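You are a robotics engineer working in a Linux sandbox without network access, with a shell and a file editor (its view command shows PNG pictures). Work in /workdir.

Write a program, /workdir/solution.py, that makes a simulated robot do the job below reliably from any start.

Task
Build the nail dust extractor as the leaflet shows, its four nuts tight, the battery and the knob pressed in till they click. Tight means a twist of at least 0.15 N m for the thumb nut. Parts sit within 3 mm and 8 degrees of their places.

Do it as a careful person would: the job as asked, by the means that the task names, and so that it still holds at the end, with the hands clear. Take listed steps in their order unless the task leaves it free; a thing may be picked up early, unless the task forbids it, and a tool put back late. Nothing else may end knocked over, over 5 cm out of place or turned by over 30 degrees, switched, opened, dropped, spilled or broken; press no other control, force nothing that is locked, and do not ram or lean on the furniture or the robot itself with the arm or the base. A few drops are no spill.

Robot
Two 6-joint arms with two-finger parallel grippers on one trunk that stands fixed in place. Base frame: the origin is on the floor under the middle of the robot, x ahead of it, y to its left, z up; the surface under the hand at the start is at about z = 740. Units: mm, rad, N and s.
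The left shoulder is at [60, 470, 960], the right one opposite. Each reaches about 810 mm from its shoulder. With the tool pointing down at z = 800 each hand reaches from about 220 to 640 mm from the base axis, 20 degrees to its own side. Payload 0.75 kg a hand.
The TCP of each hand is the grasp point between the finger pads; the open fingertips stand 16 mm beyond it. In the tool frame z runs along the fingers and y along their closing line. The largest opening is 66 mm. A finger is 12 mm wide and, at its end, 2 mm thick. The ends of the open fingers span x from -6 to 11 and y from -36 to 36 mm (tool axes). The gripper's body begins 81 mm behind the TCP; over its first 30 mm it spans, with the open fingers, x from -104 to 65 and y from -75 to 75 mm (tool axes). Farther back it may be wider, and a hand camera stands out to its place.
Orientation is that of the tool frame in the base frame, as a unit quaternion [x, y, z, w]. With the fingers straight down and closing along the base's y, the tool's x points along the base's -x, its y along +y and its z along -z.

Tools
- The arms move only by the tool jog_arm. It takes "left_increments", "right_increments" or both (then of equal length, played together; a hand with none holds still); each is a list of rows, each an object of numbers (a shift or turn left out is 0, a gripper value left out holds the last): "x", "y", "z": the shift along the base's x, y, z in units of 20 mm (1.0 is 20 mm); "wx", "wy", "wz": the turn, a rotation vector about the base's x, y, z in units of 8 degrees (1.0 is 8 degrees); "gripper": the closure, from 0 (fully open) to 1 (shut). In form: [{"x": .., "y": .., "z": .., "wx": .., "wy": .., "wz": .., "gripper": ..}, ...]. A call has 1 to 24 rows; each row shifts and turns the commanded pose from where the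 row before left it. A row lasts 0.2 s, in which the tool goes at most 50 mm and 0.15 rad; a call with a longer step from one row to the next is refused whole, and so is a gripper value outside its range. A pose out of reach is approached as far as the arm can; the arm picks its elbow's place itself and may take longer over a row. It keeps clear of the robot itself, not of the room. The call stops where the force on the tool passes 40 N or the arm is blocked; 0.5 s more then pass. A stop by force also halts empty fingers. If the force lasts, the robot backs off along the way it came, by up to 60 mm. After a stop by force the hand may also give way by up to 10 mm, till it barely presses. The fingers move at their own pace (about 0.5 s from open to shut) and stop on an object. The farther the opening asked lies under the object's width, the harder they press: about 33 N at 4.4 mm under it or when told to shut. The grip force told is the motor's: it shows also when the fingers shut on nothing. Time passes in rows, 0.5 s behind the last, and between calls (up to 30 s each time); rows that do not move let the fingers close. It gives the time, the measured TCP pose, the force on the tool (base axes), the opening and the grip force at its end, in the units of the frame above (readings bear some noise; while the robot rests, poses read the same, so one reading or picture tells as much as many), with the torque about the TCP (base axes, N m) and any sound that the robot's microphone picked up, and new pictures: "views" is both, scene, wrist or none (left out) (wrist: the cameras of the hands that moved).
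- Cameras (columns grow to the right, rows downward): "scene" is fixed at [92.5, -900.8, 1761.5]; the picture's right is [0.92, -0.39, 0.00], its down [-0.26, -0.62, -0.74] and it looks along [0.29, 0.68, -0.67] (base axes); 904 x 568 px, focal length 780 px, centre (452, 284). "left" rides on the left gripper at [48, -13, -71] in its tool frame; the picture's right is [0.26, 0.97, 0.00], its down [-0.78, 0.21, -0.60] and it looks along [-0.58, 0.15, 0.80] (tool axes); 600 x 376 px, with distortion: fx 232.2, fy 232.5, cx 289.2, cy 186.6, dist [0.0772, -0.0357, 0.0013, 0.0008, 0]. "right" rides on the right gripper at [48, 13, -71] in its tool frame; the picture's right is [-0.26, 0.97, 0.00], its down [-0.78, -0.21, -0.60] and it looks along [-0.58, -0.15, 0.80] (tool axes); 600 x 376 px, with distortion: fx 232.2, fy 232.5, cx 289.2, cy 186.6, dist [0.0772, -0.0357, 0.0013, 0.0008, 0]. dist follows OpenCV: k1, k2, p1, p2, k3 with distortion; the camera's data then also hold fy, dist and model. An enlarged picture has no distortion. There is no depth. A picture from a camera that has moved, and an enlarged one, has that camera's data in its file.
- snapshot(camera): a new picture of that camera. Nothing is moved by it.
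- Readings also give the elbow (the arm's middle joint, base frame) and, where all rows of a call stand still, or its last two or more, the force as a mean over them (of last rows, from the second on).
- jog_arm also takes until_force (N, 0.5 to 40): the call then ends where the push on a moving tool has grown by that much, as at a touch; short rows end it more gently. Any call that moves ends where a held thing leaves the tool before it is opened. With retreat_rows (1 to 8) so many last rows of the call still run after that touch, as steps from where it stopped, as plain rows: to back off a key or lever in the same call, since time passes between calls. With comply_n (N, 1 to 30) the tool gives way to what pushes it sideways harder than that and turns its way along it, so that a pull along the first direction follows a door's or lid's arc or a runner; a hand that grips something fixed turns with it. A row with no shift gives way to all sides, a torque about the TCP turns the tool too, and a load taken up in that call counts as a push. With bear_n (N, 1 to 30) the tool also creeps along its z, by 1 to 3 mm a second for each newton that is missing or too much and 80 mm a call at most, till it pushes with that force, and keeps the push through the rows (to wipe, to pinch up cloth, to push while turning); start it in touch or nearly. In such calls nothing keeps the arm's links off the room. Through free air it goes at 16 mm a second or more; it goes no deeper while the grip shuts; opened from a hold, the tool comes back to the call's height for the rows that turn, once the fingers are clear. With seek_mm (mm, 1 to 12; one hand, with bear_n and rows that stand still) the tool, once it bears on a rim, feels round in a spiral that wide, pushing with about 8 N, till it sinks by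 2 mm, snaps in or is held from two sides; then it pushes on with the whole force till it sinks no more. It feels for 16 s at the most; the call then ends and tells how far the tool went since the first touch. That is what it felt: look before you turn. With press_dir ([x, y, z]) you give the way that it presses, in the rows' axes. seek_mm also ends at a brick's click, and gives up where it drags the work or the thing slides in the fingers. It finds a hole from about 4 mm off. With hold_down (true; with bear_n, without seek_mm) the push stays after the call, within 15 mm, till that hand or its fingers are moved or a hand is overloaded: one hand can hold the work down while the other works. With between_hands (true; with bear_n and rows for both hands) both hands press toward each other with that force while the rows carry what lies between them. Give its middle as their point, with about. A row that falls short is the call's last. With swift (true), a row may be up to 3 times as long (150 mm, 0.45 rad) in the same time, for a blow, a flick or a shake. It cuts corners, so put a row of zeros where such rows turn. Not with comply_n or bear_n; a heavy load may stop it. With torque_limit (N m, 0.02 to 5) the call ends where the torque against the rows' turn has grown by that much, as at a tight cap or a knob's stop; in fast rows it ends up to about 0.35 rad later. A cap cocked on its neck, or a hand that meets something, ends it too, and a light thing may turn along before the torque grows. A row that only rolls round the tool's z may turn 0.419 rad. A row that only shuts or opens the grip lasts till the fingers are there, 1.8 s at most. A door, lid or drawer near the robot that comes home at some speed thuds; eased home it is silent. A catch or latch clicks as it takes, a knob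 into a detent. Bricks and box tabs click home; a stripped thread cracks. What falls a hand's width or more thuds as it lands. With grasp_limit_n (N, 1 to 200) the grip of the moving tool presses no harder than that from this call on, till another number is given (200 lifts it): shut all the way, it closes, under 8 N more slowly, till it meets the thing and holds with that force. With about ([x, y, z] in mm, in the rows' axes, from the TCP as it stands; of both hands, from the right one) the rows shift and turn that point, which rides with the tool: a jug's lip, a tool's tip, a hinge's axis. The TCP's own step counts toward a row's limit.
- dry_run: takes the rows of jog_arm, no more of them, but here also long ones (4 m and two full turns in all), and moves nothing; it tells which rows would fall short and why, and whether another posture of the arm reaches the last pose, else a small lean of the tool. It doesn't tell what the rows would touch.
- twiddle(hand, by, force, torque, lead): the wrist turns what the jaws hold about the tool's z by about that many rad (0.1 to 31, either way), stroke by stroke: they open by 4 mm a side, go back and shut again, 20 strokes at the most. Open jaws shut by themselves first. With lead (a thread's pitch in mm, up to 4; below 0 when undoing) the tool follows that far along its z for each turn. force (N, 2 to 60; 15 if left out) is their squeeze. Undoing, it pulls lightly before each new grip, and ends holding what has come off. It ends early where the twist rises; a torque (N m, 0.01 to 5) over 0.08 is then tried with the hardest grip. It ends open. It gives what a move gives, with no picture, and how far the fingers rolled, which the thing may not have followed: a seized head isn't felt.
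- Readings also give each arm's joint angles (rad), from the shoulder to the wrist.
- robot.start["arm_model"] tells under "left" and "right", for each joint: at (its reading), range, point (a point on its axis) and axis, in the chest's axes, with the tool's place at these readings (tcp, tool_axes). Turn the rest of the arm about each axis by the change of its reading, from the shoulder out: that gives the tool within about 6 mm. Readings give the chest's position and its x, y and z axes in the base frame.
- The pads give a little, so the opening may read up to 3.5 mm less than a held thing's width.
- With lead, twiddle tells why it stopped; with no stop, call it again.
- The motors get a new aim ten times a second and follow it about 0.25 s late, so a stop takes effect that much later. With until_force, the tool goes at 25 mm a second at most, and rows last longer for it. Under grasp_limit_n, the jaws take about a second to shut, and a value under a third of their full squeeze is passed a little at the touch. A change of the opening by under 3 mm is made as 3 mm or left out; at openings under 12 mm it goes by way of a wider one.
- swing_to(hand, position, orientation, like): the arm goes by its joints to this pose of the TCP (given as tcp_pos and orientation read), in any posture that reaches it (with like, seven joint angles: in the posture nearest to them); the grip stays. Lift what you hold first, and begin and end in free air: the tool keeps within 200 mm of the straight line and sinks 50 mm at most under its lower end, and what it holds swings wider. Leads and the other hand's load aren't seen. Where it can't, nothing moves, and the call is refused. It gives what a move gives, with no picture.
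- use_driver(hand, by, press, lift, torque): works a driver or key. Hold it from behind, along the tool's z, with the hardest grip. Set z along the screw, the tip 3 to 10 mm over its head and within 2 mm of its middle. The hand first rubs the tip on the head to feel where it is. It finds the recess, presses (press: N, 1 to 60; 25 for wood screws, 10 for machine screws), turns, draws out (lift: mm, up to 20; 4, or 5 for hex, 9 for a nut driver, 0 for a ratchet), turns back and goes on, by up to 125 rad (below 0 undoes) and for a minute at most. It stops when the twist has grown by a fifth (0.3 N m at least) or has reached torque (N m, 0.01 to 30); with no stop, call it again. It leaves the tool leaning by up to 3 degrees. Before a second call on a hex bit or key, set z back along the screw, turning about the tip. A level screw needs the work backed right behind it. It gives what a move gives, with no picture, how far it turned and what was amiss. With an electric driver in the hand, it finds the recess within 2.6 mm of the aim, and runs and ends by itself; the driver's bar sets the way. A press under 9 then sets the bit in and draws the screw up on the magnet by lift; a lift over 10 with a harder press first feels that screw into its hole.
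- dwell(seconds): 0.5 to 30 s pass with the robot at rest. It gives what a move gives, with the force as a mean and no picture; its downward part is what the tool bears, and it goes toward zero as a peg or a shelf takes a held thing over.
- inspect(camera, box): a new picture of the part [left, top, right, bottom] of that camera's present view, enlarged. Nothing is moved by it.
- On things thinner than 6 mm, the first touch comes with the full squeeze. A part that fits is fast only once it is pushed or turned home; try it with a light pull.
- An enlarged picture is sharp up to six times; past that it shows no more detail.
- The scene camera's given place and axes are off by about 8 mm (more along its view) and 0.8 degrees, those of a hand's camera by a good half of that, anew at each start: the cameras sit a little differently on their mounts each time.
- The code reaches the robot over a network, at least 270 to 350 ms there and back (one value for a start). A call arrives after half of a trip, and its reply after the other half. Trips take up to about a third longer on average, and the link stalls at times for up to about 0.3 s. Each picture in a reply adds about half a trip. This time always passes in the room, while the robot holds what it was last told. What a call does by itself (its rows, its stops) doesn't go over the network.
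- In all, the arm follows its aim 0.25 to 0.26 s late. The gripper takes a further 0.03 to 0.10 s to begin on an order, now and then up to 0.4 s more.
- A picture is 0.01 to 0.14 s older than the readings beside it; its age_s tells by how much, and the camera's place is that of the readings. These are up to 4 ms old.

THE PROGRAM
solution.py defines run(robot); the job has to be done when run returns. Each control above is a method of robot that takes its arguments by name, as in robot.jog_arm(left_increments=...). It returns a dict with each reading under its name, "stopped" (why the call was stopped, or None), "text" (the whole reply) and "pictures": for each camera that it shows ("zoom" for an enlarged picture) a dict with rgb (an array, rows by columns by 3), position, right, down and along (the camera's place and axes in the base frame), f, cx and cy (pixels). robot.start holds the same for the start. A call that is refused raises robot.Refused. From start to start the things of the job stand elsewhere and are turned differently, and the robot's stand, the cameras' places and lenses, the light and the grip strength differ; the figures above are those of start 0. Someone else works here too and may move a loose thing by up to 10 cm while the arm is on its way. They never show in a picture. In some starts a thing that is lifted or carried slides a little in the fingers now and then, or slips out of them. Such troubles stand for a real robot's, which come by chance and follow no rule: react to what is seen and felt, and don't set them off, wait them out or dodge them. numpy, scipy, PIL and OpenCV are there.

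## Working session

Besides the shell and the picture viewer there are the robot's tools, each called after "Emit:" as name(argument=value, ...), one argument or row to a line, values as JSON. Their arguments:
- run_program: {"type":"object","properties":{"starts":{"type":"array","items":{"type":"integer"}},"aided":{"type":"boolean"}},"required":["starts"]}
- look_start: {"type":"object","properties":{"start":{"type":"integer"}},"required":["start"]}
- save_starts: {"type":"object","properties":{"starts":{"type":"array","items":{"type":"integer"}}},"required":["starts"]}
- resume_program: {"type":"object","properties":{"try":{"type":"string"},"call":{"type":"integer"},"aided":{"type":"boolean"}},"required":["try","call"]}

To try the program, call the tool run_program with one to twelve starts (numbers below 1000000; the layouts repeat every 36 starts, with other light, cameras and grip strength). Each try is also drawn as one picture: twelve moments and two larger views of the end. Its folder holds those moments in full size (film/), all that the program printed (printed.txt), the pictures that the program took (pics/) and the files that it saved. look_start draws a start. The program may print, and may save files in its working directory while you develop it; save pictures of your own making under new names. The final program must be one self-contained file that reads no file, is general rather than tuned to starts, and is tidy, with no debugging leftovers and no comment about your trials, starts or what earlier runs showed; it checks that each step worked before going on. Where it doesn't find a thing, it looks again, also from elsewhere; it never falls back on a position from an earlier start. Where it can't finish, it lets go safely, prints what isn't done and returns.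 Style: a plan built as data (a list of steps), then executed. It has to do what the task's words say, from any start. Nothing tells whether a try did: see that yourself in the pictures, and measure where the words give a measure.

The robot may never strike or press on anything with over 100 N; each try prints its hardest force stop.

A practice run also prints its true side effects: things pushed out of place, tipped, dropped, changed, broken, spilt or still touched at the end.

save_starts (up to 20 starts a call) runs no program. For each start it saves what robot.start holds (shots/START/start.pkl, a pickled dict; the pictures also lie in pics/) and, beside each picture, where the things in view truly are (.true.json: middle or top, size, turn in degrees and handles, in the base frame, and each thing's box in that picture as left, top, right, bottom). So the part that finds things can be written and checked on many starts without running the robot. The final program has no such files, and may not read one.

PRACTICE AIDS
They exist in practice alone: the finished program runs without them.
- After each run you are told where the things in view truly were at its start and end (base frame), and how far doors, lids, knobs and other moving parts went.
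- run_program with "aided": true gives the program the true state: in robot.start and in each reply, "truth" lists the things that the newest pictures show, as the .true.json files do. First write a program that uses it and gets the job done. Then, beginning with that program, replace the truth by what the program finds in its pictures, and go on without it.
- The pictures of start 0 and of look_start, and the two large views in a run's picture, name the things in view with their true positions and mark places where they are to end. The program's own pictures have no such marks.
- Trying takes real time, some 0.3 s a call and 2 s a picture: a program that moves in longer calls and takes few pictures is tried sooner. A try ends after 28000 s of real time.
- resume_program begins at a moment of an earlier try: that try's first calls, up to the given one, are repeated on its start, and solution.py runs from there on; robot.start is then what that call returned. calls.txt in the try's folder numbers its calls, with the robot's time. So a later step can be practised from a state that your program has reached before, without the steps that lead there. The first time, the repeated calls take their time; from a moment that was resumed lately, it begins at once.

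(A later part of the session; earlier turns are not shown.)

```bash
cd /workdir && cat src/f_bench.py src/g_survey.py
```

```text
# ---------------------------------------------------------------- the bench

class Bench:
    """Knows where things are, and moves the hands between them."""

    def __init__(self, robot):
        self.arms = [Arm(robot, "left"), Arm(robot, "right")]
        self.calibration = Calibration(self.arms)
        self.middle, self.props, self.things, self.away = None, {}, [], []
        self.chance = np.random.default_rng(0)

    @property
    def housing(self):
        return self.props["housing"][1]

    def lay_out(self, housing):
        """The housing stands in the middle of the work space."""
        self.middle = np.r_[carry(housing, HOUSING_MIDDLE)[:2], TABLE]
        self.props = {"housing": (HOUSING, housing), "walls": (WALLS, pose(self.middle)),
                      "leaflet": (LEAFLET_ZONE, pose(self.middle))}

    def move_housing(self, place):
        """Notes that the housing, with all that is fitted to it, now stands here."""
        place = flat([*place[:2, 3], self.housing[2, 3]], yaw_of(place))
        for thing in self.things:
            if thing.seated:
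                thing.pose = place @ inverse(self.housing) @ thing.pose
        self.props["housing"] = HOUSING, place

    def loose(self, kind):
        return [thing for thing in self.things if thing.kind is kind and not thing.seated]

    def solids(self, but=()):
        """The placed solids of all but these things and props."""
        bodies = {**self.props, **{thing: (thing.kind.shape, thing.pose) for thing in self.things}}
        return [(solid, place) for body, (shape, place) in bodies.items() if body not in but for solid in shape.solids]

    def room(self, points, but=(), enough=25.0, ground=TABLE):
        """How far each point is from the table and from all that stands on it, up to what is enough."""
        room = np.minimum(points[:, 2] - ground, enough)
        low, high = points.min(0) - enough, points.max(0) + enough
        for solid, place in self.solids(but):
            corners = carry(place, solid.corners)
            if (corners.min(0) < high).all() and (corners.max(0) > low).all():
                room = np.minimum(room, solid.distance(carry(inverse(place), points)))
        return room

    def support(self, spot, span):
        """The height at which a thing this wide lies with its middle over a spot."""
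        for mat in set(MATS) & set(self.props):
            x, y, _ = carry(inverse(self.props[mat][1]), spot)
            if mat == "right mat" and span > 140 and -5 < x < 115 and abs(y - 59) < 22:
                return TABLE + 16
            if abs(x) < 120 and abs(y) < 130:
                return TABLE + 8
        return TABLE

    def landing(self, thing):
        """A spot a little over the foot of a part that has fallen straight down."""
        points = carry(thing.pose, thing.kind.skin)
        fall = next(fall for fall in itertools.count(0, 3) if self.room(points - fall * UP, [thing]).min() < 3)
        return np.r_[thing.middle[:2], points[:, 2].min() - fall + 7]

    def in_sight(self, eye, points, but=()):
        shown = np.ones(len(points), bool)
        for solid, place in self.solids(but):
            back = inverse(place)
            shown &= ~solid.hides(carry(back, points), carry(back, eye), 0)
        return shown

    def way(self, arm, goal):
        """Postures that lead to a pose through free air, the lowest such way; None if there is none."""
        skin, but = arm.skin(), [arm.load]
        ends = np.array([self.room(carry(tool, skin), but).min() for tool in (arm.target, goal)])
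        detours = ((0, 700), (860, 590), (900, 590), (950, 590), (900, 480), (980, 450), (1000, 370))
        for margin, (level, reach) in itertools.product((22, 10), detours):
            over = [arm.posture(arm.lifted(tool, level, reach)) for tool in (arm.target, goal)] if level else []
            corners = [arm.aim, *over, arm.posture(goal)]
            if any(q is None for q in corners):
                continue
            postures = []
            for a, b in zip(corners, corners[1:]):
                steps = np.abs(b - a) / [0.06, 0.06, 0.11, 0.12, 0.12, 0.13] * (1.5 if arm.load else 1)
                shares = np.linspace(0, 1, int(np.ceil(steps.max() * 1.3)) + 1)[1:]
                postures += [a + (b - a) * (share - np.sin(2 * np.pi * share) / 15) for share in shares]
            tools = [arm.chain.forward(q + arm.offsets) for q in postures]
            gone = np.array([[np.linalg.norm(tool[:3, 3] - end[:3, 3]) for end in (arm.target, goal)] for tool in tools])
            if all(self.room(carry(tool, skin), but).min() > min(margin, (ends - 3 + far * 0.2).min()) for tool, far in zip(tools, gone)):
                return postures
        return None

    def travel(self, arm, goal):
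        """Takes a hand to a pose, with the other one out of the way."""
        for other in self.arms:
            if other is not arm:
                self.park(other)
        if arm in self.away:
            self.away.remove(arm)
        self.go(arm, goal)

    def go(self, arm, goal):
        postures = self.way(arm, goal)
        if postures is None:
            raise Trouble("there is no free way for the %s hand" % arm.side)
        arm.trim = np.zeros(6)
        arm.play(postures or [arm.aim])
        if arm.adrift or np.linalg.norm(arm.error[:3]) > 15:
            arm.anchor()

    def park(self, arm):
        if arm not in self.away:
            self.go(arm, hand_pose(arm.chain.shoulder * [0, 0.9, 0] + [320, 0, 1020]))
            self.away.append(arm)

    def aimed(self, arm, target, distance, yaw, lean, roll=0.0, aside=0.0):
        """The tool pose that shows a target in the part of the picture that the fingers leave free, so far aside."""
        tool = hand_pose((0, 0, 0), heading(target - arm.chain.shoulder) + yaw, lean) @ pose(axes=spin([roll, 0, 0]))
        sight = unit([1.1 * np.tan(aside), -0.41 - 0.15 * abs(aside), 1])
        return shifted(tool, target - carry(tool @ arm.nominal_mount, distance * sight))

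    def is_free(self, arm, tool):
        return self.room(carry(tool, arm.skin()), [arm.load]).min() > 22

    def vantage(self, target, distance, unlike=(), arms=None, but=()):
        """An arm and a pose for it that show the target well, from another side than these eyes."""
        options = []
        for arm, yaw, lean, roll in itertools.product(arms or self.arms, np.arange(-3, 4) * 0.5, np.arange(-4, 6) * 0.15,
                                                      np.arange(-2, 3) * 0.3):
            tool = self.aimed(arm, target, distance, yaw, lean, roll, roll)
            q, eye = arm.posture(tool), arm.camera(tool)[:3, 3]
            if q is not None:
                sight = unit(eye - target)
                apart = min([np.arccos(np.clip(sight @ unit(other - target), -1, 1)) for other in unlike], default=1)
                cost = (np.abs(q - arm.aim).max() + 1.5 * (arm in self.away) + 4 * abs(np.arccos(sight[2]) - 0.35)
                        + 15 * max(0, 0.55 - apart) + 3 * abs(roll))
                options.append((cost, arm, tool, eye))
        for _, arm, tool, eye in sorted(options, key=lambda option: option[0]):
            if (self.in_sight(eye, target + 8 * compass(4), [*MATS, *but]).all() and self.is_free(arm, tool)
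                    and self.way(arm, tool) is not None):
                return arm, tool
        raise Trouble("no hand can look at %.0f, %.0f" % tuple(target[:2]))


# ---------------------------------------------------------------- finding the housing

HOUSING_CORNERS = np.array([(x, y, 60) for x in (-82, 132) for y in (-134, 82)])


def merit(fit):
    return fit.quality * min(1, fit.count / 300)


def find_housing(bench):
    """Looks over the table till the housing shows, and makes it the mark for the calibration."""
    arm = bench.arms[0]
    for place, lean in (((350, 100, 1040), 0), ((370, 200, 1060), 0.2), ((330, 30, 1060), 0.25), ((300, 150, 1080), 0.1)):
        bench.travel(arm, hand_pose(place, 0, lean))
        view = arm.look()
        guesses = search([view], HOUSING, grid([470, 80, TABLE], 130, 200, 8), np.radians(np.arange(-180, 180, 5.0)), 8)
        fit = max((Fit([view], HOUSING, guess, moved_spread(spread(9, 4), guess[:3, 3] - view.eye)
                       + spread([10, 10, 1], [0.1, 0.1, 4])) for _, guess in guesses), key=merit)
        if merit(fit) > 0.48:
            bench.calibration.add_mark("housing", flat([*fit.pose[:2, 3], TABLE], yaw_of(fit.pose)))
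            bench.calibration.add(arm, view, "housing", fit)
            bench.lay_out(bench.calibration.mark("housing"))
            return
    raise Trouble("the housing isn't to be seen")


def telling_poses(bench, arm, count):
    """Poses from which a view of the housing tells most about the arm."""
    calibration, options = bench.calibration, []
    target = carry(bench.housing, (20, -30, 50))
    for _ in range(2500):
        distance, *angles = bench.chance.uniform([200, -2, -0.4, -0.5], [420, 2, 0.8, 0.5])
        tool = bench.aimed(arm, target, distance, *angles)
        q = arm.posture(tool)
        if q is not None and abs(q[3]) < 1 and len(options) < 250 and bench.room(carry(tool, arm.skin()), enough=70).min() > 60:
            camera = arm.camera(tool)
            noise = moved_spread(spread(0.25, 0.06), target - camera[:3, 3]) + spread(distance ** 2 / 3e5, distance / 3000)
            options.append((tool, calibration.miss(arm, q, "housing", camera, bench.housing)[1], noise))
    doubt, chosen = calibration.covariance, []
    while options and len(chosen) < count:
        gains = [np.linalg.det(slopes @ doubt @ slopes.T + noise) / np.linalg.det(noise) for _, slopes, noise in options]
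        tool, slopes, noise = options.pop(np.argmax(gains))
        doubt = doubt - doubt @ slopes.T @ np.linalg.solve(slopes @ doubt @ slopes.T + noise, slopes @ doubt)
        chosen.append(arm.posture(tool))
    return chosen


def sight_housing(bench, arm):
    """Adds the present view of the housing to the calibration; tells whether that worked."""
    view = arm.look()
    guess, doubt = bench.calibration.expect(arm, view, "housing")
    twists = bench.chance.multivariate_normal(np.zeros(6), doubt, 25 if np.trace(doubt[:3, :3]) > 50 else 2)
    starts = [guess] + [nudged(guess, twist, guess[:3, 3]) for twist in twists]
    fit = max((Fit([view], HOUSING, guess, doubt, start=start) for start in starts), key=merit)
    fit = Fit([arm.zoom(carry(fit.pose, HOUSING_CORNERS), 12), view], HOUSING, guess, doubt * 25, Fit.FINE, fit.pose)
    if merit(fit) > 0.48:
        bench.calibration.add(arm, view, "housing", fit)
        bench.lay_out(bench.calibration.mark("housing"))
    return merit(fit) > 0.48


def calibrate(bench):
    for arm in bench.arms:
        arm.anchor()
    find_housing(bench)
    for arm in bench.arms:
        missing = 9
        for _ in range(3):
            postures = telling_poses(bench, arm, missing)
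            while postures:
                q = postures.pop(np.argmin([np.abs(q - arm.aim).max() for q in postures]))
                goal = arm.chain.forward(q + arm.offsets)
                if bench.way(arm, goal) is not None:
                    bench.travel(arm, goal)
                    missing -= sight_housing(bench, arm)
        if missing > 2:
            raise Trouble("the %s arm can't be calibrated" % arm.side)
        arm.slack = 1.5


# ---------------------------------------------------------------- finding the parts

def work_space(bench, height):
    """Spots where parts may lie: just over the table, and over what stands on it up to this height."""
    spots = grid(bench.middle + [35, -20, 12], 280, 560, 20)
    for _ in range(10):
        spots[bench.room(spots, MATS, 6) < 5, 2] += 10
    return spots[spots[:, 2] < TABLE + height]


def shows_well(view, spots):
    """Which spots lie near, steeply below, and in the part of the picture that the fingers leave free."""
    sights = view.eye - spots
    return ((np.abs(view.project(spots) - [290, 56]) < [270, 46]).all(1) & (np.linalg.norm(sights, axis=1) < 430)
            & (np.linalg.norm(sights[:, :2], axis=1) < 0.9 * sights[:, 2]))


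def sweep(bench, spots, strays):
    """Views that between them show these spots, but for so many stray ones."""
    lens = {arm: View(arm.lens, None) for arm in bench.arms}
    while len(spots) > strays:
        options = []
        for _ in range(600):
            arm = bench.arms[bench.chance.integers(2)]
            target = spots[bench.chance.integers(len(spots))]
            tool = bench.aimed(arm, target, *bench.chance.uniform([260, -1.6, -0.5], [340, 1.6, 0.7]))
            q, view = arm.posture(tool), lens[arm]
            if q is not None:
                view.pose = arm.camera(tool)
                shown = shows_well(view, spots)
                effort = 1.5 + np.abs(q - arm.aim).max() + 2 * (arm in bench.away)
                options.append((shown.sum() / effort, arm, tool, shown))
        for _, arm, tool, shown in sorted(options, key=lambda option: -option[0])[:60]:
            shown &= bench.in_sight(arm.camera(tool)[:3, 3], spots, MATS)
            if shown.any() and bench.is_free(arm, tool) and bench.way(arm, tool) is not None:
                break
        else:
            return
        bench.travel(arm, tool)
        spots = spots[~shown]
        yield arm.look()


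def find_props(bench, views):
    """The mats and the leaflet, which the hands have to keep clear of."""
    for name, (shape, offset, reach) in PROPS.items():
        spot = bench.middle + offset
        near = [view.behind(bench.solids(but=["leaflet"])) for view in
                sorted(views, key=lambda view: -view.shows(spot + shape.edges[:, :3]).sum())[:8]]
        guesses = search(near, shape, grid(spot, *reach, 6), np.radians(np.arange(-24, 25, 2.0)), 4, 3)
        fit = max((Fit(near, shape, guess, spread([6, 6, 1], [0.1, 0.1, 2]), Fit.WIDE) for _, guess in guesses),
                  key=lambda fit: fit.support)
        if fit.quality > 0.25:
            yield name, (shape, flat([*fit.pose[:2, 3], TABLE], yaw_of(fit.pose)))
```

```bash
cd /workdir && cat src/h_finder.py
```

```text
def around(middle, half):
    return np.array([middle + half * np.array([x, y, 0]) for x in (-1, 1) for y in (-1, 1)])


def stride_of(views, kind, place):
    """The size in pixels of the smallest detail worth fitting."""
    scale = min(view.focal[0] / view.depth(place[:3, 3]) for view in views)
    return float(np.clip(scale * kind.shape.step / 3.5, 1, 2.5))


def evidence(fit, kind):
    """Grows with the length of the edges that the pictures bear out, and shrinks with that of the others."""
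    return (fit.support - 0.45 * fit.count) * kind.shape.step


def refit(views, kind, guess, doubt, blurs=Fit.NEAR):
    return Fit(views, kind.shape, guess, doubt, blurs, stride=stride_of(views, kind, guess))


def rivals_at(view, spot, kinds, reach):
    """The best fits near a spot of these kinds of parts, in the ways that they may lie, each with its kind."""
    rivals = []
    for kind in kinds:
        places = grid(spot - 7 * UP, reach, reach, kind.shape.step * 1.5)
        for stance in sorted(kind.stances + kind.leanings, key=lambda stance: not is_level(stance)):
            if not is_level(stance) and any(fit.quality > 0.72 and is_level(fit.pose) for fit, other in rivals if other is kind):
                break
            span = 2 * np.pi / ((kind.turns or 99) if is_level(stance) else 1)
            doubt = spread([3, 3, 5], [1.5, 1.5, 8] if is_level(stance) and not kind.turns else [6, 6, 8])
            guesses = search([view], kind.shape, places, np.arange(0, span, 0.13 if kind.turns else 0.26), 4, 3, stance)
            fits = [refit([view], kind, guess, doubt, Fit.WIDE) for _, guess in guesses]
            rivals += [(fit, kind) for fit in sorted(fits, key=lambda fit: -evidence(fit, kind))[:2] if fit.quality > 0.38]
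    return sorted(rivals, key=lambda rival: -evidence(*rival))[:8]


def settled(views, kind, guess):
    """The fit to several views; a level one, unless a tilted one is clearly better."""
    fit = refit(views, kind, guess, spread([4, 4, 6], 8), Fit.WIDE)
    middle, upright = carry(fit.pose, kind.middle), fit.pose[:3, np.abs(fit.pose[2, :3]).argmax()]
    if not kind.turns and abs(fit.pose[2, 2]) < 0.7:
        level = flat(middle, heading(fit.pose[:3, 2])) @ pose(axes=kind.stances[1][:3, :3]) @ pose(-kind.middle)
    else:
        level = nudged(fit.pose, np.r_[0, 0, 0, np.cross(upright * np.sign(upright[2]), UP)], middle)
    level = refit(views, kind, level, spread(3, [0.05, 0.05, 5]))
    fit = level if level.support > 0.96 * fit.support else fit
    singles = [refit([view], kind, fit.pose, spread(0.4, 0.2), Fit.FINE) for view in views]
    fit.support, fit.count = sum(single.support for single in singles), sum(single.count for single in singles)
    return fit


def verdict(views, rivals):
    """The rival that the views bear out best. A part is taken to stand upright unless they clearly tell otherwise."""
    def weight(rival):
        return evidence(*rival) * (1.0 if is_upright(rival[0].pose) else 0.85)
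    return max(((settled(views, kind, fit.pose), kind) for fit, kind in rivals), key=weight)


class Finder:
    """Finds the parts on the table."""
    GOOD = 0.52

    def __init__(self, bench):
        self.bench = bench

    def missing(self, kind):
        return KIT[kind] - sum(thing.kind is kind for thing in self.bench.things)

    def unexplained(self, eye, spot, kind):
        """Where a part lies that shows in line with a spot on the table; None if what is known explains it."""
        bench = self.bench
        ray = spot + np.outer(np.arange(108, -1, -3), (eye - spot) / (eye - spot)[2])
        blocked = np.flatnonzero(bench.room(ray, MATS, 4) < 3)
        spot = ray[max(0, blocked[0] - 2)] if len(blocked) else spot
        if any(np.linalg.norm((thing.middle - spot) * [1, 1, 0.3]) < thing.kind.radius + 8
               for thing in bench.things if kind.colour and thing.kind.colour == kind.colour):
            return None
        return spot if (np.abs(spot - bench.middle - [35, -20, 0])[:2] < [310, 600]).all() else None

    def colour_clues(self, views, colour):
        clues = []
        for view in views:
            for name, pixel, area in view.patches():
                spot = view.on_level(pixel, TABLE + 12)
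                if name == colour and PATCH_AREAS[name][0] < area < PATCH_AREAS[name][1]:
                    clues.append((area * min(1, (380 / np.linalg.norm(spot - view.eye)) ** 6), view.eye, spot[0]))
        spots, weights = np.reshape([clue[2] for clue in clues], (-1, 3)), np.array([clue[0] for clue in clues])
        for _, eye, spot in clues:
            near = np.linalg.norm(spots - spot, axis=1) < 0.4 * np.sqrt(PATCH_AREAS[colour][1])
            yield weights[near].sum(), eye, weights[near] @ spots[near] / weights[near].sum()

    def edge_clues(self, views, kind):
        free = grid(self.bench.middle + [0, -20, 10], 200, 560, 9)
        free = free[self.bench.room(free, MATS, 15, 0) > 14]
        for view in views:
            spots = free[view.shows(free) & (np.linalg.norm(free - view.eye, axis=1) < 430)]
            if len(spots):
                score, place = search([view], kind.shape, spots, np.radians(np.arange(0, 180, 10)), 1, 3)[0]
                yield score, view.eye, place[:3, 3] + 4 * UP

    def examine(self, spot, kinds):
        """Looks at a spot from two sides; gives the part of these kinds that lies there, if any."""
        radius = max(kind.radius for kind in kinds)
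        first, arm = self.close_up(spot, radius, 18 + 0.45 * radius)
        rivals = rivals_at(first, spot, kinds, 10 + 0.45 * radius)
        if not rivals:
            return None
        fit, kind = rivals[0]
        second, _ = self.close_up(carry(fit.pose, kind.middle), kind.radius, 22, [first.eye], [arm])
        fit, kind = verdict([first, second], rivals)
        return Thing(kind, fit.pose) if fit.quality > self.GOOD else None

    def close_up(self, spot, radius, margin, unlike=(), arms=None):
        arm, tool = self.bench.vantage(spot, 165 + 1.9 * radius, unlike, arms)
        self.bench.travel(arm, tool)
        return arm.zoom(around(spot, radius + margin)), arm

    def gather(self, views, kinds, height):
        """Follows up what these views show of the missing parts, up to a height above the table."""
        for kind in kinds:
            if not self.missing(kind):
                continue
            clues = self.colour_clues(views, kind.colour) if kind.colour else self.edge_clues(views, kind)
            tried = []
            for _, eye, spot in sorted(clues, key=lambda clue: -clue[0]):
                if not self.missing(kind) or len(tried) >= KIT[kind] + 6:
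                    break
                spot = self.unexplained(eye, spot, kind)
                if spot is not None and spot[2] < TABLE + height and all(
                        np.linalg.norm(spot - other) > 8 + 0.4 * kind.radius for other in tried):
                    tried.append(spot)
                    self.follow_up(spot, kind)

    def follow_up(self, spot, kind):
        kinds = [other for other in KIT if other is kind or kind.colour and other.colour == kind.colour and self.missing(other)]
        try:
            thing = self.examine(spot, kinds)
        except Stopped:
            raise
        except Trouble:
            return
        if thing and self.bench.room(thing.middle[None], MATS, ground=0).min() > 2:
            self.bench.things.append(thing)

    def survey(self):
        """The first look over the table."""
        bench = self.bench
        views = list(sweep(bench, work_space(bench, 15), 50))
        bench.props.update(find_props(bench, views))
        spots = work_space(bench, 15)
        for view in views:
            spots = spots[~(shows_well(view, spots) & bench.in_sight(view.eye, spots, MATS))]
        self.gather([*views, *sweep(bench, spots, 25)], KIT, 15)
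        for _ in range(2):
            self.search(KIT, bench.middle, 700, 15)

    def search(self, kinds, near, reach, height):
        """Looks for the missing parts of these kinds within reach of a place."""
        if any(self.missing(kind) for kind in kinds):
            spots = work_space(self.bench, height)
            spots = spots[np.linalg.norm((spots - near)[:, :2], axis=1) < reach]
            self.gather(list(sweep(self.bench, spots, len(spots) // 80)), kinds, height)
```

```bash
cd /workdir && cat src/i_planner.py
```

```text
# ---------------------------------------------------------------- grips

LEANS = np.radians(np.arange(-40, 51, 5))
TURN_STEP = 0.13


def pinch(turn, middle, tip):
    """The tool pose, turned so, in which the pads cross the upright through the origin at one height, with their tips at another."""
    return shifted(turn, middle * UP - carry(turn, FINGERTIP + UP * (middle - tip) / turn[2, 2]))


def upright_grip(kind, turn, gap=0.0):
    tip = kind.lowest + 5 * abs(turn[2, 0]) + gap / 2 * abs(turn[2, 1])
    return pinch(turn, max(tip + 1.5, (kind.lowest + kind.highest) / 2), tip)


def low_grip(height, depth, turn, gap=0.0):
    """The tips reach so deep below the middle of something this high, as far as the table lets them."""
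    tip = max(height / 2 + depth * turn[2, 2], 1.2 + 5 * abs(turn[2, 0]) + gap / 2 * abs(turn[2, 1]))
    return pinch(turn, max(tip + 1, height / 2), tip)


def square_grips(kind, extent, sides, upright):
    """Grips that hold a part as it lies: tool pose, width held, room needed between the fingers, and cost."""
    for (yaw, width, length), lean in itertools.product(sides, LEANS):
        turn = hand_pose((0, 0, 0), yaw, lean)
        for grip, cost in [(upright_grip(kind, turn), 0)] if upright else [(low_grip(extent[2], 3.5, turn), 0),
                                                                           (low_grip(extent[2], 1, turn), 0.6)]:
            for offset in (0, 22, -22, 44, -44):
                if not offset or abs(offset) < length / 2 - 17:
                    yield shifted(grip, carry(flat((0, 0, 0), yaw), [offset, 0, 0])), width, width, cost + abs(offset) / 45


def skew_grips(kind, extent, sides):
    """Grips that meet a block askew. They reach farther, but are good only for bringing it nearer."""
    for (yaw, width, length), lean, skew, roll in itertools.product(sides, LEANS[::2], np.arange(-3, 4) * 0.17, np.arange(-3, 4) * 0.12):
        span = (width / np.cos(skew) + (14 + 18 * abs(np.tan(lean))) * abs(np.tan(skew))) / np.cos(roll)
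        grip = low_grip(extent[2], 5, hand_pose((0, 0, 0), yaw + skew, lean) @ pose(axes=spin([roll, 0, 0])), span + 7)
        if (skew or roll) and span < 59 and carry(grip, FINGERTIP)[2] + width / 2 * abs(grip[2, 1]) < extent[2] - 4:
            for offset in (0, 20 - length / 2, length / 2 - 20):
                yield (shifted(grip, carry(flat((0, 0, 0), yaw), [offset, 0, 0])), width, span,
                       1 + 3 * abs(skew) + 5 * abs(roll) + abs(offset) / 60)


@functools.lru_cache(64)
def grips_for(kind, extent, upright, skew):
    if kind.handle and upright:
        sides = [(yaw, kind.width, 0) for yaw in np.arange(24) * np.pi / 12]
    elif upright:
        sides = [(yaw, kind.width, min(extent[0], 83 if kind is FRAME else 200)) for yaw in (0, np.pi)]
    else:
        sides = [(i * np.pi / 2, extent[1 - i % 2], extent[i % 2]) for i in range(4)
                 if extent[1 - i % 2] < 50 and (kind.turns or i % 2 == 0)]
    rows = list(square_grips(kind, extent, sides, upright))
    if skew and kind.turns and max(extent[1:]) < 50:
        rows += skew_grips(kind, extent, sides)
    return [np.array(column) for column in zip(*rows)] or [np.zeros((0, 4, 4)), *np.zeros((3, 0))]


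class Grips:
    """The tool poses in a part's frame by which it can be taken as it lies."""

    def __init__(self, kind, place, skew=False):
        axis = np.abs(place[2, :3]).argmax()
        up, along = np.eye(3)[axis] * np.sign(place[2, axis]), np.eye(3)[2 if axis == 0 else 0]
        if not kind.turns and not is_level(place):
            up, along = place[2, :3], unit(UP - place[2, 2] * place[2, :3])
        axes = np.column_stack([along, np.cross(up, along), up])
        extent = tuple(round(kind.extent(direction), 1) for direction in axes.T)
        poses, self.widths, self.spans, self.costs = grips_for(kind, extent, bool(up[2] > 0.99), skew)
        self.poses = pose(kind.middle - up * extent[2] / 2, axes) @ poses

    def only(self, chosen):
        grips = copy.copy(self)
        grips.__dict__ = {name: values[chosen] for name, values in vars(self).items()}
        return grips


def stances_near(kind, place):
    """The stances that one carry can give a part that lies so, and that don't take it farther from upright.

    Each comes with the poses, in the part's frame there, from which it falls into that stance when it is let go.
    """
    tilt = tilt_of(place)
    for stance in kind.stances:
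        if tilt - 2.2 < tilt_of(stance) < min(tilt + 0.7, 2.2):
            releases = [np.eye(4)] if abs(tilt_of(stance) - tilt) < 0.38 else [inverse(stance) @ raised(stance, 2)]
            if kind.leanings and is_upright(stance) and not is_upright(place):
                releases = [raised(kind.leanings[0], 1.5)]
                releases += [releases[0] @ pose(2 * kind.middle, spin([0, np.pi, 0]))] * kind.reversible
            yield stance, releases


def strain(arm, tools, rise):
    """How awkward each of these tool poses is for an arm; infinite where it plainly can't take them.

    The arm is least exact when it is stretched out, and when the hand is in line with the forearm.
    """
    fingers = tools[..., :3, 2]
    wrists = tools[..., :3, 3] - arm.chain.LINKS[5, 2] * fingers - arm.chain.shoulder
    stretch, out = np.linalg.norm(wrists, axis=-1), np.linalg.norm(wrists[..., :2], axis=-1)
    outwards = (tools[..., :2, :3] * (wrists[..., :2] / out[..., None])[..., None]).sum(-2)
    slope = np.arctan2(wrists[..., 2], out) - np.arccos(np.minimum(stretch / 606, 1))
    bend = np.arccos(np.clip(outwards[..., 2] * np.cos(slope) + fingers[..., 2] * np.sin(slope), -1, 1))
    lean = np.arccos(np.clip(-fingers[..., 2], -1, 1))
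    cost = 2.5 * lean ** 2 + 0.8 * lean + 0.25 * (1 + outwards[..., 0])
    for excess in (lean - 0.7) / 0.12, (stretch - 560) / 45, (stretch - 585) / 10, (0.62 - bend) / 0.18:
        cost += np.maximum(excess, 0) ** 2
    stretch = np.maximum(stretch, np.linalg.norm(wrists + rise * UP, axis=-1))
    return np.where((stretch < 600) & (lean < 0.92) & (bend > 0.2) & (np.abs(tools[..., 2, 1]) < 0.4), cost, np.inf)


def cheapest(costs):
    """The indices of the finite costs, the lowest first."""
    return zip(*np.unravel_index(np.argsort(costs, axis=None)[:np.isfinite(costs).sum()], costs.shape))


class Carry:
    """One way to take a part somewhere. If that isn't its last carry, stop is the pose that it comes to rest in."""

    def __init__(self, thing, arm, grips, index, opening, goal, cost):
        self.thing, self.arm, self.opening, self.goal, self.cost = thing, arm, opening, goal, cost
        self.grip, self.width, self.span = grips.poses[index], grips.widths[index], grips.spans[index]
        self.stop = None


class Planner:
    """Chooses arms, grips, and places to put a part down on its way."""
    REGRIP = 1.5

    def __init__(self, bench, shunned=()):
        """shunned: tool poses at which a grip has failed."""
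        self.bench, self.shunned = bench, shunned
        self.known = {}

    def crowding(self, arm, tool, gap, rise, but):
        """The cost of how little room the hand has as it comes down to a pose from so far above; infinite if too little."""
        key = (arm.side, gap, rise, (tool.round(2) + 0.0).tobytes())
            reached = all(arm.posture(raised(tool, height)) is not None for height in (0, rise, -12))
            self.known[key] = self.tightness(tool, gap, but) if reached else np.inf

    def tightness(self, tool, gap, but):
        skin, least = hand_skin(gap), 7
        points, need = carry(tool, skin), np.clip(0.07 * (16 - skin[:, 2]) - 3, -3, 8)
        if (points[:, 2] - TABLE < need + 8 * (skin[:, 2] < -20)).any():
            return np.inf
        for height in (0, 8, 20, 40):
            room = self.bench.room(points + height * UP, but, 12, -100)
            if (room < np.maximum(need + 2, 1.0)).any():
                return np.inf
            least = min(least, room.min()) if height else least
        return (7 - least) / 4

    def opening(self, arm, tool, span, thing):
        """The cost of how little room the fingers have to come down on a part, and how far to open them."""
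        wide, narrow = min(span + 13, 66), min(span + 7, 66)
        cost = self.crowding(arm, tool, wide, 40, [thing])
        return (cost, wide) if cost < 0.3 else min((cost, wide), (0.3 + self.crowding(arm, tool, narrow, 40, [thing]), narrow))

    def take_costs(self, grips, place):
        """For each arm, the cost of taking a part that lies so by each grip."""
        tools = place @ grips.poses
        costs = np.array([0.6 * strain(arm, tools, 40) + 0.1 * (arm in self.bench.away) for arm in self.bench.arms]) + grips.costs
        for tool in self.shunned:
            costs += 1.5 * (np.linalg.norm(tools[:, :3, 3] - tool[:3, 3], axis=1) < 30) * (tools[:, :3, 1] @ tool[:3, 1]) ** 4
        return costs

    def lying(self, thing):
        """A part's pose, but no lower than what it lies on."""
        foot = thing.middle[2] - thing.kind.extent(thing.pose[2, :3]) / 2
        return raised(thing.pose, np.clip(self.bench.support(thing.middle, 0) - foot, 0, 4) * is_level(thing.pose))

    def takes(self, thing, grips, count):
        """The cost for each arm of so many of the easiest grips; the others cost infinitely much."""
        place = self.lying(thing)
        costs = self.take_costs(grips, place)
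        kept = np.full(costs.shape, np.inf)
        for a, grip in cheapest(costs):
            kept[a, grip] = costs[a, grip] + self.opening(self.bench.arms[a], place @ grips.poses[grip], grips.spans[grip], thing)[0]
            if np.isfinite(kept).sum() == count:
                break
        return kept

    def direct(self, thing, place, grips, goals, rise, play):
        """The easiest carry from a place to one of the goals, where the fingers open by play; None if there is none."""
        puts, best = np.array(goals)[:, None] @ grips.poses, None
        costs = self.take_costs(grips, place)[:, None] + [strain(arm, puts, rise) for arm in self.bench.arms]
        for a, goal, grip in cheapest(costs):
            arm, cost, limit = self.bench.arms[a], costs[a, goal, grip], best.cost - 0.2 if best else np.inf
            if cost > limit:
                break
            crowding, opening = self.opening(arm, place @ grips.poses[grip], grips.spans[grip], thing)
            if cost + crowding < limit:
                cost += crowding + self.crowding(arm, puts[goal, grip], grips.spans[grip] + play, rise, [thing])
                best = Carry(thing, arm, grips, grip, opening, goals[goal], cost) if cost < limit else best
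        return best

    def resting_places(self, thing, stance):
        """For each free spot, the poses in which a part can lie there in this stance."""
        bench, half = self.bench, np.abs(stance[:3, :3]) @ thing.kind.size / 2
        floor = grid([*bench.middle[:2], TABLE], 320, 480, 4)
        free = [(bench.room(floor + level * UP, [thing], 8) > 5.5) & (floor[:, 0] > bench.middle[0] - 180) for level in (6, 14, 22, 30)]
        outline = np.array(list(itertools.product(*(np.linspace(-h, h, int(h / 3) + 2) for h in np.maximum(half[:2], 14)), [0])))
        turns = np.array([flat((0, 0, 0), yaw) for yaw in np.arange(24) * np.pi / 12])
        outlines = outline @ turns[:, :3, :3].transpose(0, 2, 1) - floor[0]
        for spot in grid([*bench.middle[:2], 0], 175, 350, 25):
            spot[2] = bench.support(spot, 2 * half[:2].min())
            level, cells = int(spot[2] - TABLE) // 8, np.rint((outlines + spot) / 4).astype(int) @ [1, 161, 0]
            clear = (free[level][cells] & free[level + 1][cells]).all(1)
            if clear.any():
                yield pose(spot) @ turns[clear] @ stance

    def stops(self, thing, grips, takes, goals, rise, play):
        """Places to put a part down, each with a lower bound of its route's cost and the pose to let go in."""
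        arms, kind = self.bench.arms, thing.kind
        for stance, releases in stances_near(kind, thing.pose):
            onward, any_yaw = Grips(kind, stance), not kind.turns and is_upright(stance)
            puts = np.array(goals[:1] if any_yaw else goals)[:, None] @ onward.poses
            costs, ends = np.array([strain(arm, puts, rise) for arm in arms]), np.full((2, len(onward.poses)), np.inf)
            totals = ((a, grip, costs[a, goal, grip] + onward.costs[grip]
                       + self.crowding(arms[a], puts[goal, grip], onward.spans[grip] + play, rise, [thing]))
                      for a, goal, grip in cheapest(costs))
            for a, grip, total in itertools.islice((row for row in totals if row[2] < np.inf), 100):
                ends[a, grip] = min(ends[a, grip], total)
            tools, ends = onward.poses[np.isfinite(ends).any(0)], ends[:, np.isfinite(ends).any(0)]
            for places in self.resting_places(thing, stance) if ends.size else ():
                second = (np.array([0.6 * strain(arm, places[:, None] @ tools, 40) for arm in arms]) + ends[:, None]).min((0, 2))
                for release in releases:
                    first = np.array([strain(arm, (places @ release)[:, None] @ grips.poses, 40) for arm in arms]) + takes[:, None]
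                    costs = self.REGRIP + 0.6 * first.min((0, 2)) + (second.min() if any_yaw else second)
                    yield from ((costs[i], places[i], places[i] @ release) for i in np.argsort(costs)[:2])

    def route(self, thing, goals, rise, play):
        """The first carry of the easiest way to one of the goals, with at most one stop; None if there is none."""
        start = self.lying(thing)
        best = self.direct(thing, start, Grips(thing.kind, start), goals, rise, play)
        if best and best.cost < self.REGRIP + 0.8:
            return best
        grips = Grips(thing.kind, start, skew=True)
        takes = self.takes(thing, grips, 240)
        grips, takes = grips.only(np.isfinite(takes).any(0)), takes[:, np.isfinite(takes).any(0)]
        stops = sorted(self.stops(thing, grips, takes, goals, rise, play), key=lambda stop: stop[0]) if takes.size else []
        for bound, place, release in stops[:120]:
            if bound + 0.2 > (best.cost if best else 50):
                break
            first = self.direct(thing, start, grips, [release], 40, 6)
            second = first and self.direct(thing, place, Grips(thing.kind, place), goals, rise, play)
            if second and (not best or self.REGRIP + 0.6 * first.cost + second.cost < best.cost):
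                best, first.stop, first.cost = first, place, self.REGRIP + 0.6 * first.cost + second.cost
        return best

    def aside(self, thing, spot=(0, 0, 0), distance=0):
        """The first carry to some place that the hands get at easily, at a distance from a spot; None if there is none."""
        def effort(places):
            return min(self.take_costs(Grips(thing.kind, place), place).min() for place in places[::6]) + abs(
                places[0, 1, 3] - self.bench.middle[1]) / 500
        spots = [places for places in self.resting_places(thing, np.eye(4))
                 if np.linalg.norm(places[0, :2, 3] - spot[:2]) > distance + thing.kind.radius]
        goals = [place for places in sorted(spots, key=effort)[:24:4] for place in places[::2]]
        how = self.route(thing, goals, 40, 6) if goals else None
        if how and how.stop is None:
            how.stop = how.goal
        return how

    def next_carry(self, things, goals, rise, play):
        """What to do first to get one of these like parts to one of the goals; None if there is nothing."""
        def cost_of(thing):
            how = self.direct(thing, self.lying(thing), Grips(thing.kind, thing.pose), goals, rise, play)
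            return how.cost if how else np.inf
        for thing in sorted(things, key=cost_of):
            how = self.route(thing, goals, rise, play)
            if not how and not (is_upright(thing.pose) and self.takes(thing, Grips(thing.kind, thing.pose), 5).min() < 0.8):
                how = self.aside(thing)
            if how:
                return how
        return None

    def stroke(self, nut):
        """The arm that best turns a nut, and its grips on the nut along one clockwise stroke."""
        options, centre = [], pose(nut.pose[:3, 3])
        for arm, lean in itertools.product(self.bench.arms, LEANS[LEANS >= 0]):
            grips = [raised(upright_grip(NUT, hand_pose((0, 0, 0), heading(nut.middle - arm.chain.shoulder), lean)), 1.5)]
            while len(grips) < 24 and all(strain(arm, centre @ grip, 12) + self.crowding(arm, centre @ grip, 36, 12, [nut]) < 5
                                          for grip in (grips[0], grips[-1])):
                grips = [flat((0, 0, 0), TURN_STEP) @ grips[0], *grips, flat((0, 0, 0), -TURN_STEP) @ grips[-1]]
            options.append((len(grips) * TURN_STEP - 2.5 * lean, arm, grips[1:-1]))
        _, arm, grips = max(options, key=lambda option: option[0])
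        if len(grips) < 5:
            raise Trouble("no hand can turn the nut")
        return arm, grips

    def fingertips_at(self, point, yaws, gap, travel, but):
        """The arm that best brings its fingertips to a point and moves them on from there, and its pose."""
        tools = np.array([hand_pose((0, 0, 0), yaw, lean) for yaw, lean in itertools.product(yaws, LEANS)])
        tools = np.array([shifted(tool, point - carry(tool, FINGERTIP + [4 * np.sign(round(-tool[2, 0], 1)), 0, 0])) for tool in tools])
        costs = np.array([strain(arm, tools, 30) + strain(arm, pose(travel) @ tools, 30) for arm in self.bench.arms])
        for a, i in cheapest(costs):
            arm = self.bench.arms[a]
            if max(self.crowding(arm, shifted(tools[i], way), gap, 30, but) for way in (0 * UP, travel * UP)) < np.inf:
                return arm, tools[i]
        raise Trouble("no fingertips get to %.0f, %.0f" % tuple(point[:2]))

    def wall_grip(self, shift):
        """The arm and the pose that best draw the housing along by a thin wall, in line with its middle."""
        housing = self.bench.housing
        along = unit(shift) @ housing[:3, :3]
        axis = np.abs(along).argmax()
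        point = HOUSING_MIDDLE + along * ((80 * np.sign(along[1]) if axis else -80) - HOUSING_MIDDLE[axis]) / along[axis]
        point[1 - axis], point[2] = np.clip(point[1 - axis], -40, 40), WALL_TOP - 10
        yaws = yaw_of(housing) + np.pi / 2 * np.array([1 - axis, 3 - axis])
        return self.fingertips_at(carry(housing, point), yaws, 20, shift, [])


def hindrance(bench, thing, housing, kinds=()):
    """How hard a part would be to take with the housing standing so, and with only these kinds of other parts around."""
    bench = copy.copy(bench)
    bench.things = [other for other in bench.things if other is thing or other.kind in kinds and not other.seated]
    bench.props = {**bench.props, "housing": (HOUSING, housing)}
    return min(9, Planner(bench).takes(thing, Grips(thing.kind, thing.pose, skew=True), 12).min())


def housing_shift(bench, steps):
    """The move towards the robot that best frees the parts behind the housing and brings these steps' seats within reach.

    It comes with the parts that are in its way.
    """
    def gap(thing, housing):
        return np.abs(carry(inverse(housing), carry(thing.pose, thing.kind.skin)) - HOUSING_MIDDLE)[:, :2].max(1).min() - 108

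    def efforts(housing):
        takes = [hindrance(bench, thing, housing, kinds[kinds.index(thing.kind):]) for thing in near
                 if thing.middle[0] > bench.middle[0] and thing.kind in kinds]
        return np.maximum(np.array(takes + [step.effort(bench, housing) for step in steps]) - 2, 0).sum()

    kinds = [step.kind for step in steps]
    near = [thing for thing in bench.things if not thing.seated and gap(thing, bench.housing) < 140]
    best, foot = (efforts(bench.housing), np.zeros(3), []), grid(HOUSING_MIDDLE + 3 * UP, 108, 108, 6)
    for length, direction in itertools.product(range(25, 101, 15), compass(30)[13:18]):
        housing = shifted(bench.housing, length * direction)
        others = [thing for thing in near if gap(thing, housing) < min(35, gap(thing, bench.housing) - 8)]
        cost = 1 + length / 60 + 0.6 * len(others)
        if (cost < best[0] and carry(housing, HOUSING_MIDDLE)[0] > bench.middle[0] - 102
                and bench.room(carry(housing, foot), ["housing", *bench.things], 8, 0).min() > 5):
            best = min(best, (cost + efforts(housing), length * direction, others), key=lambda option: option[0])
    return best[1:]
```

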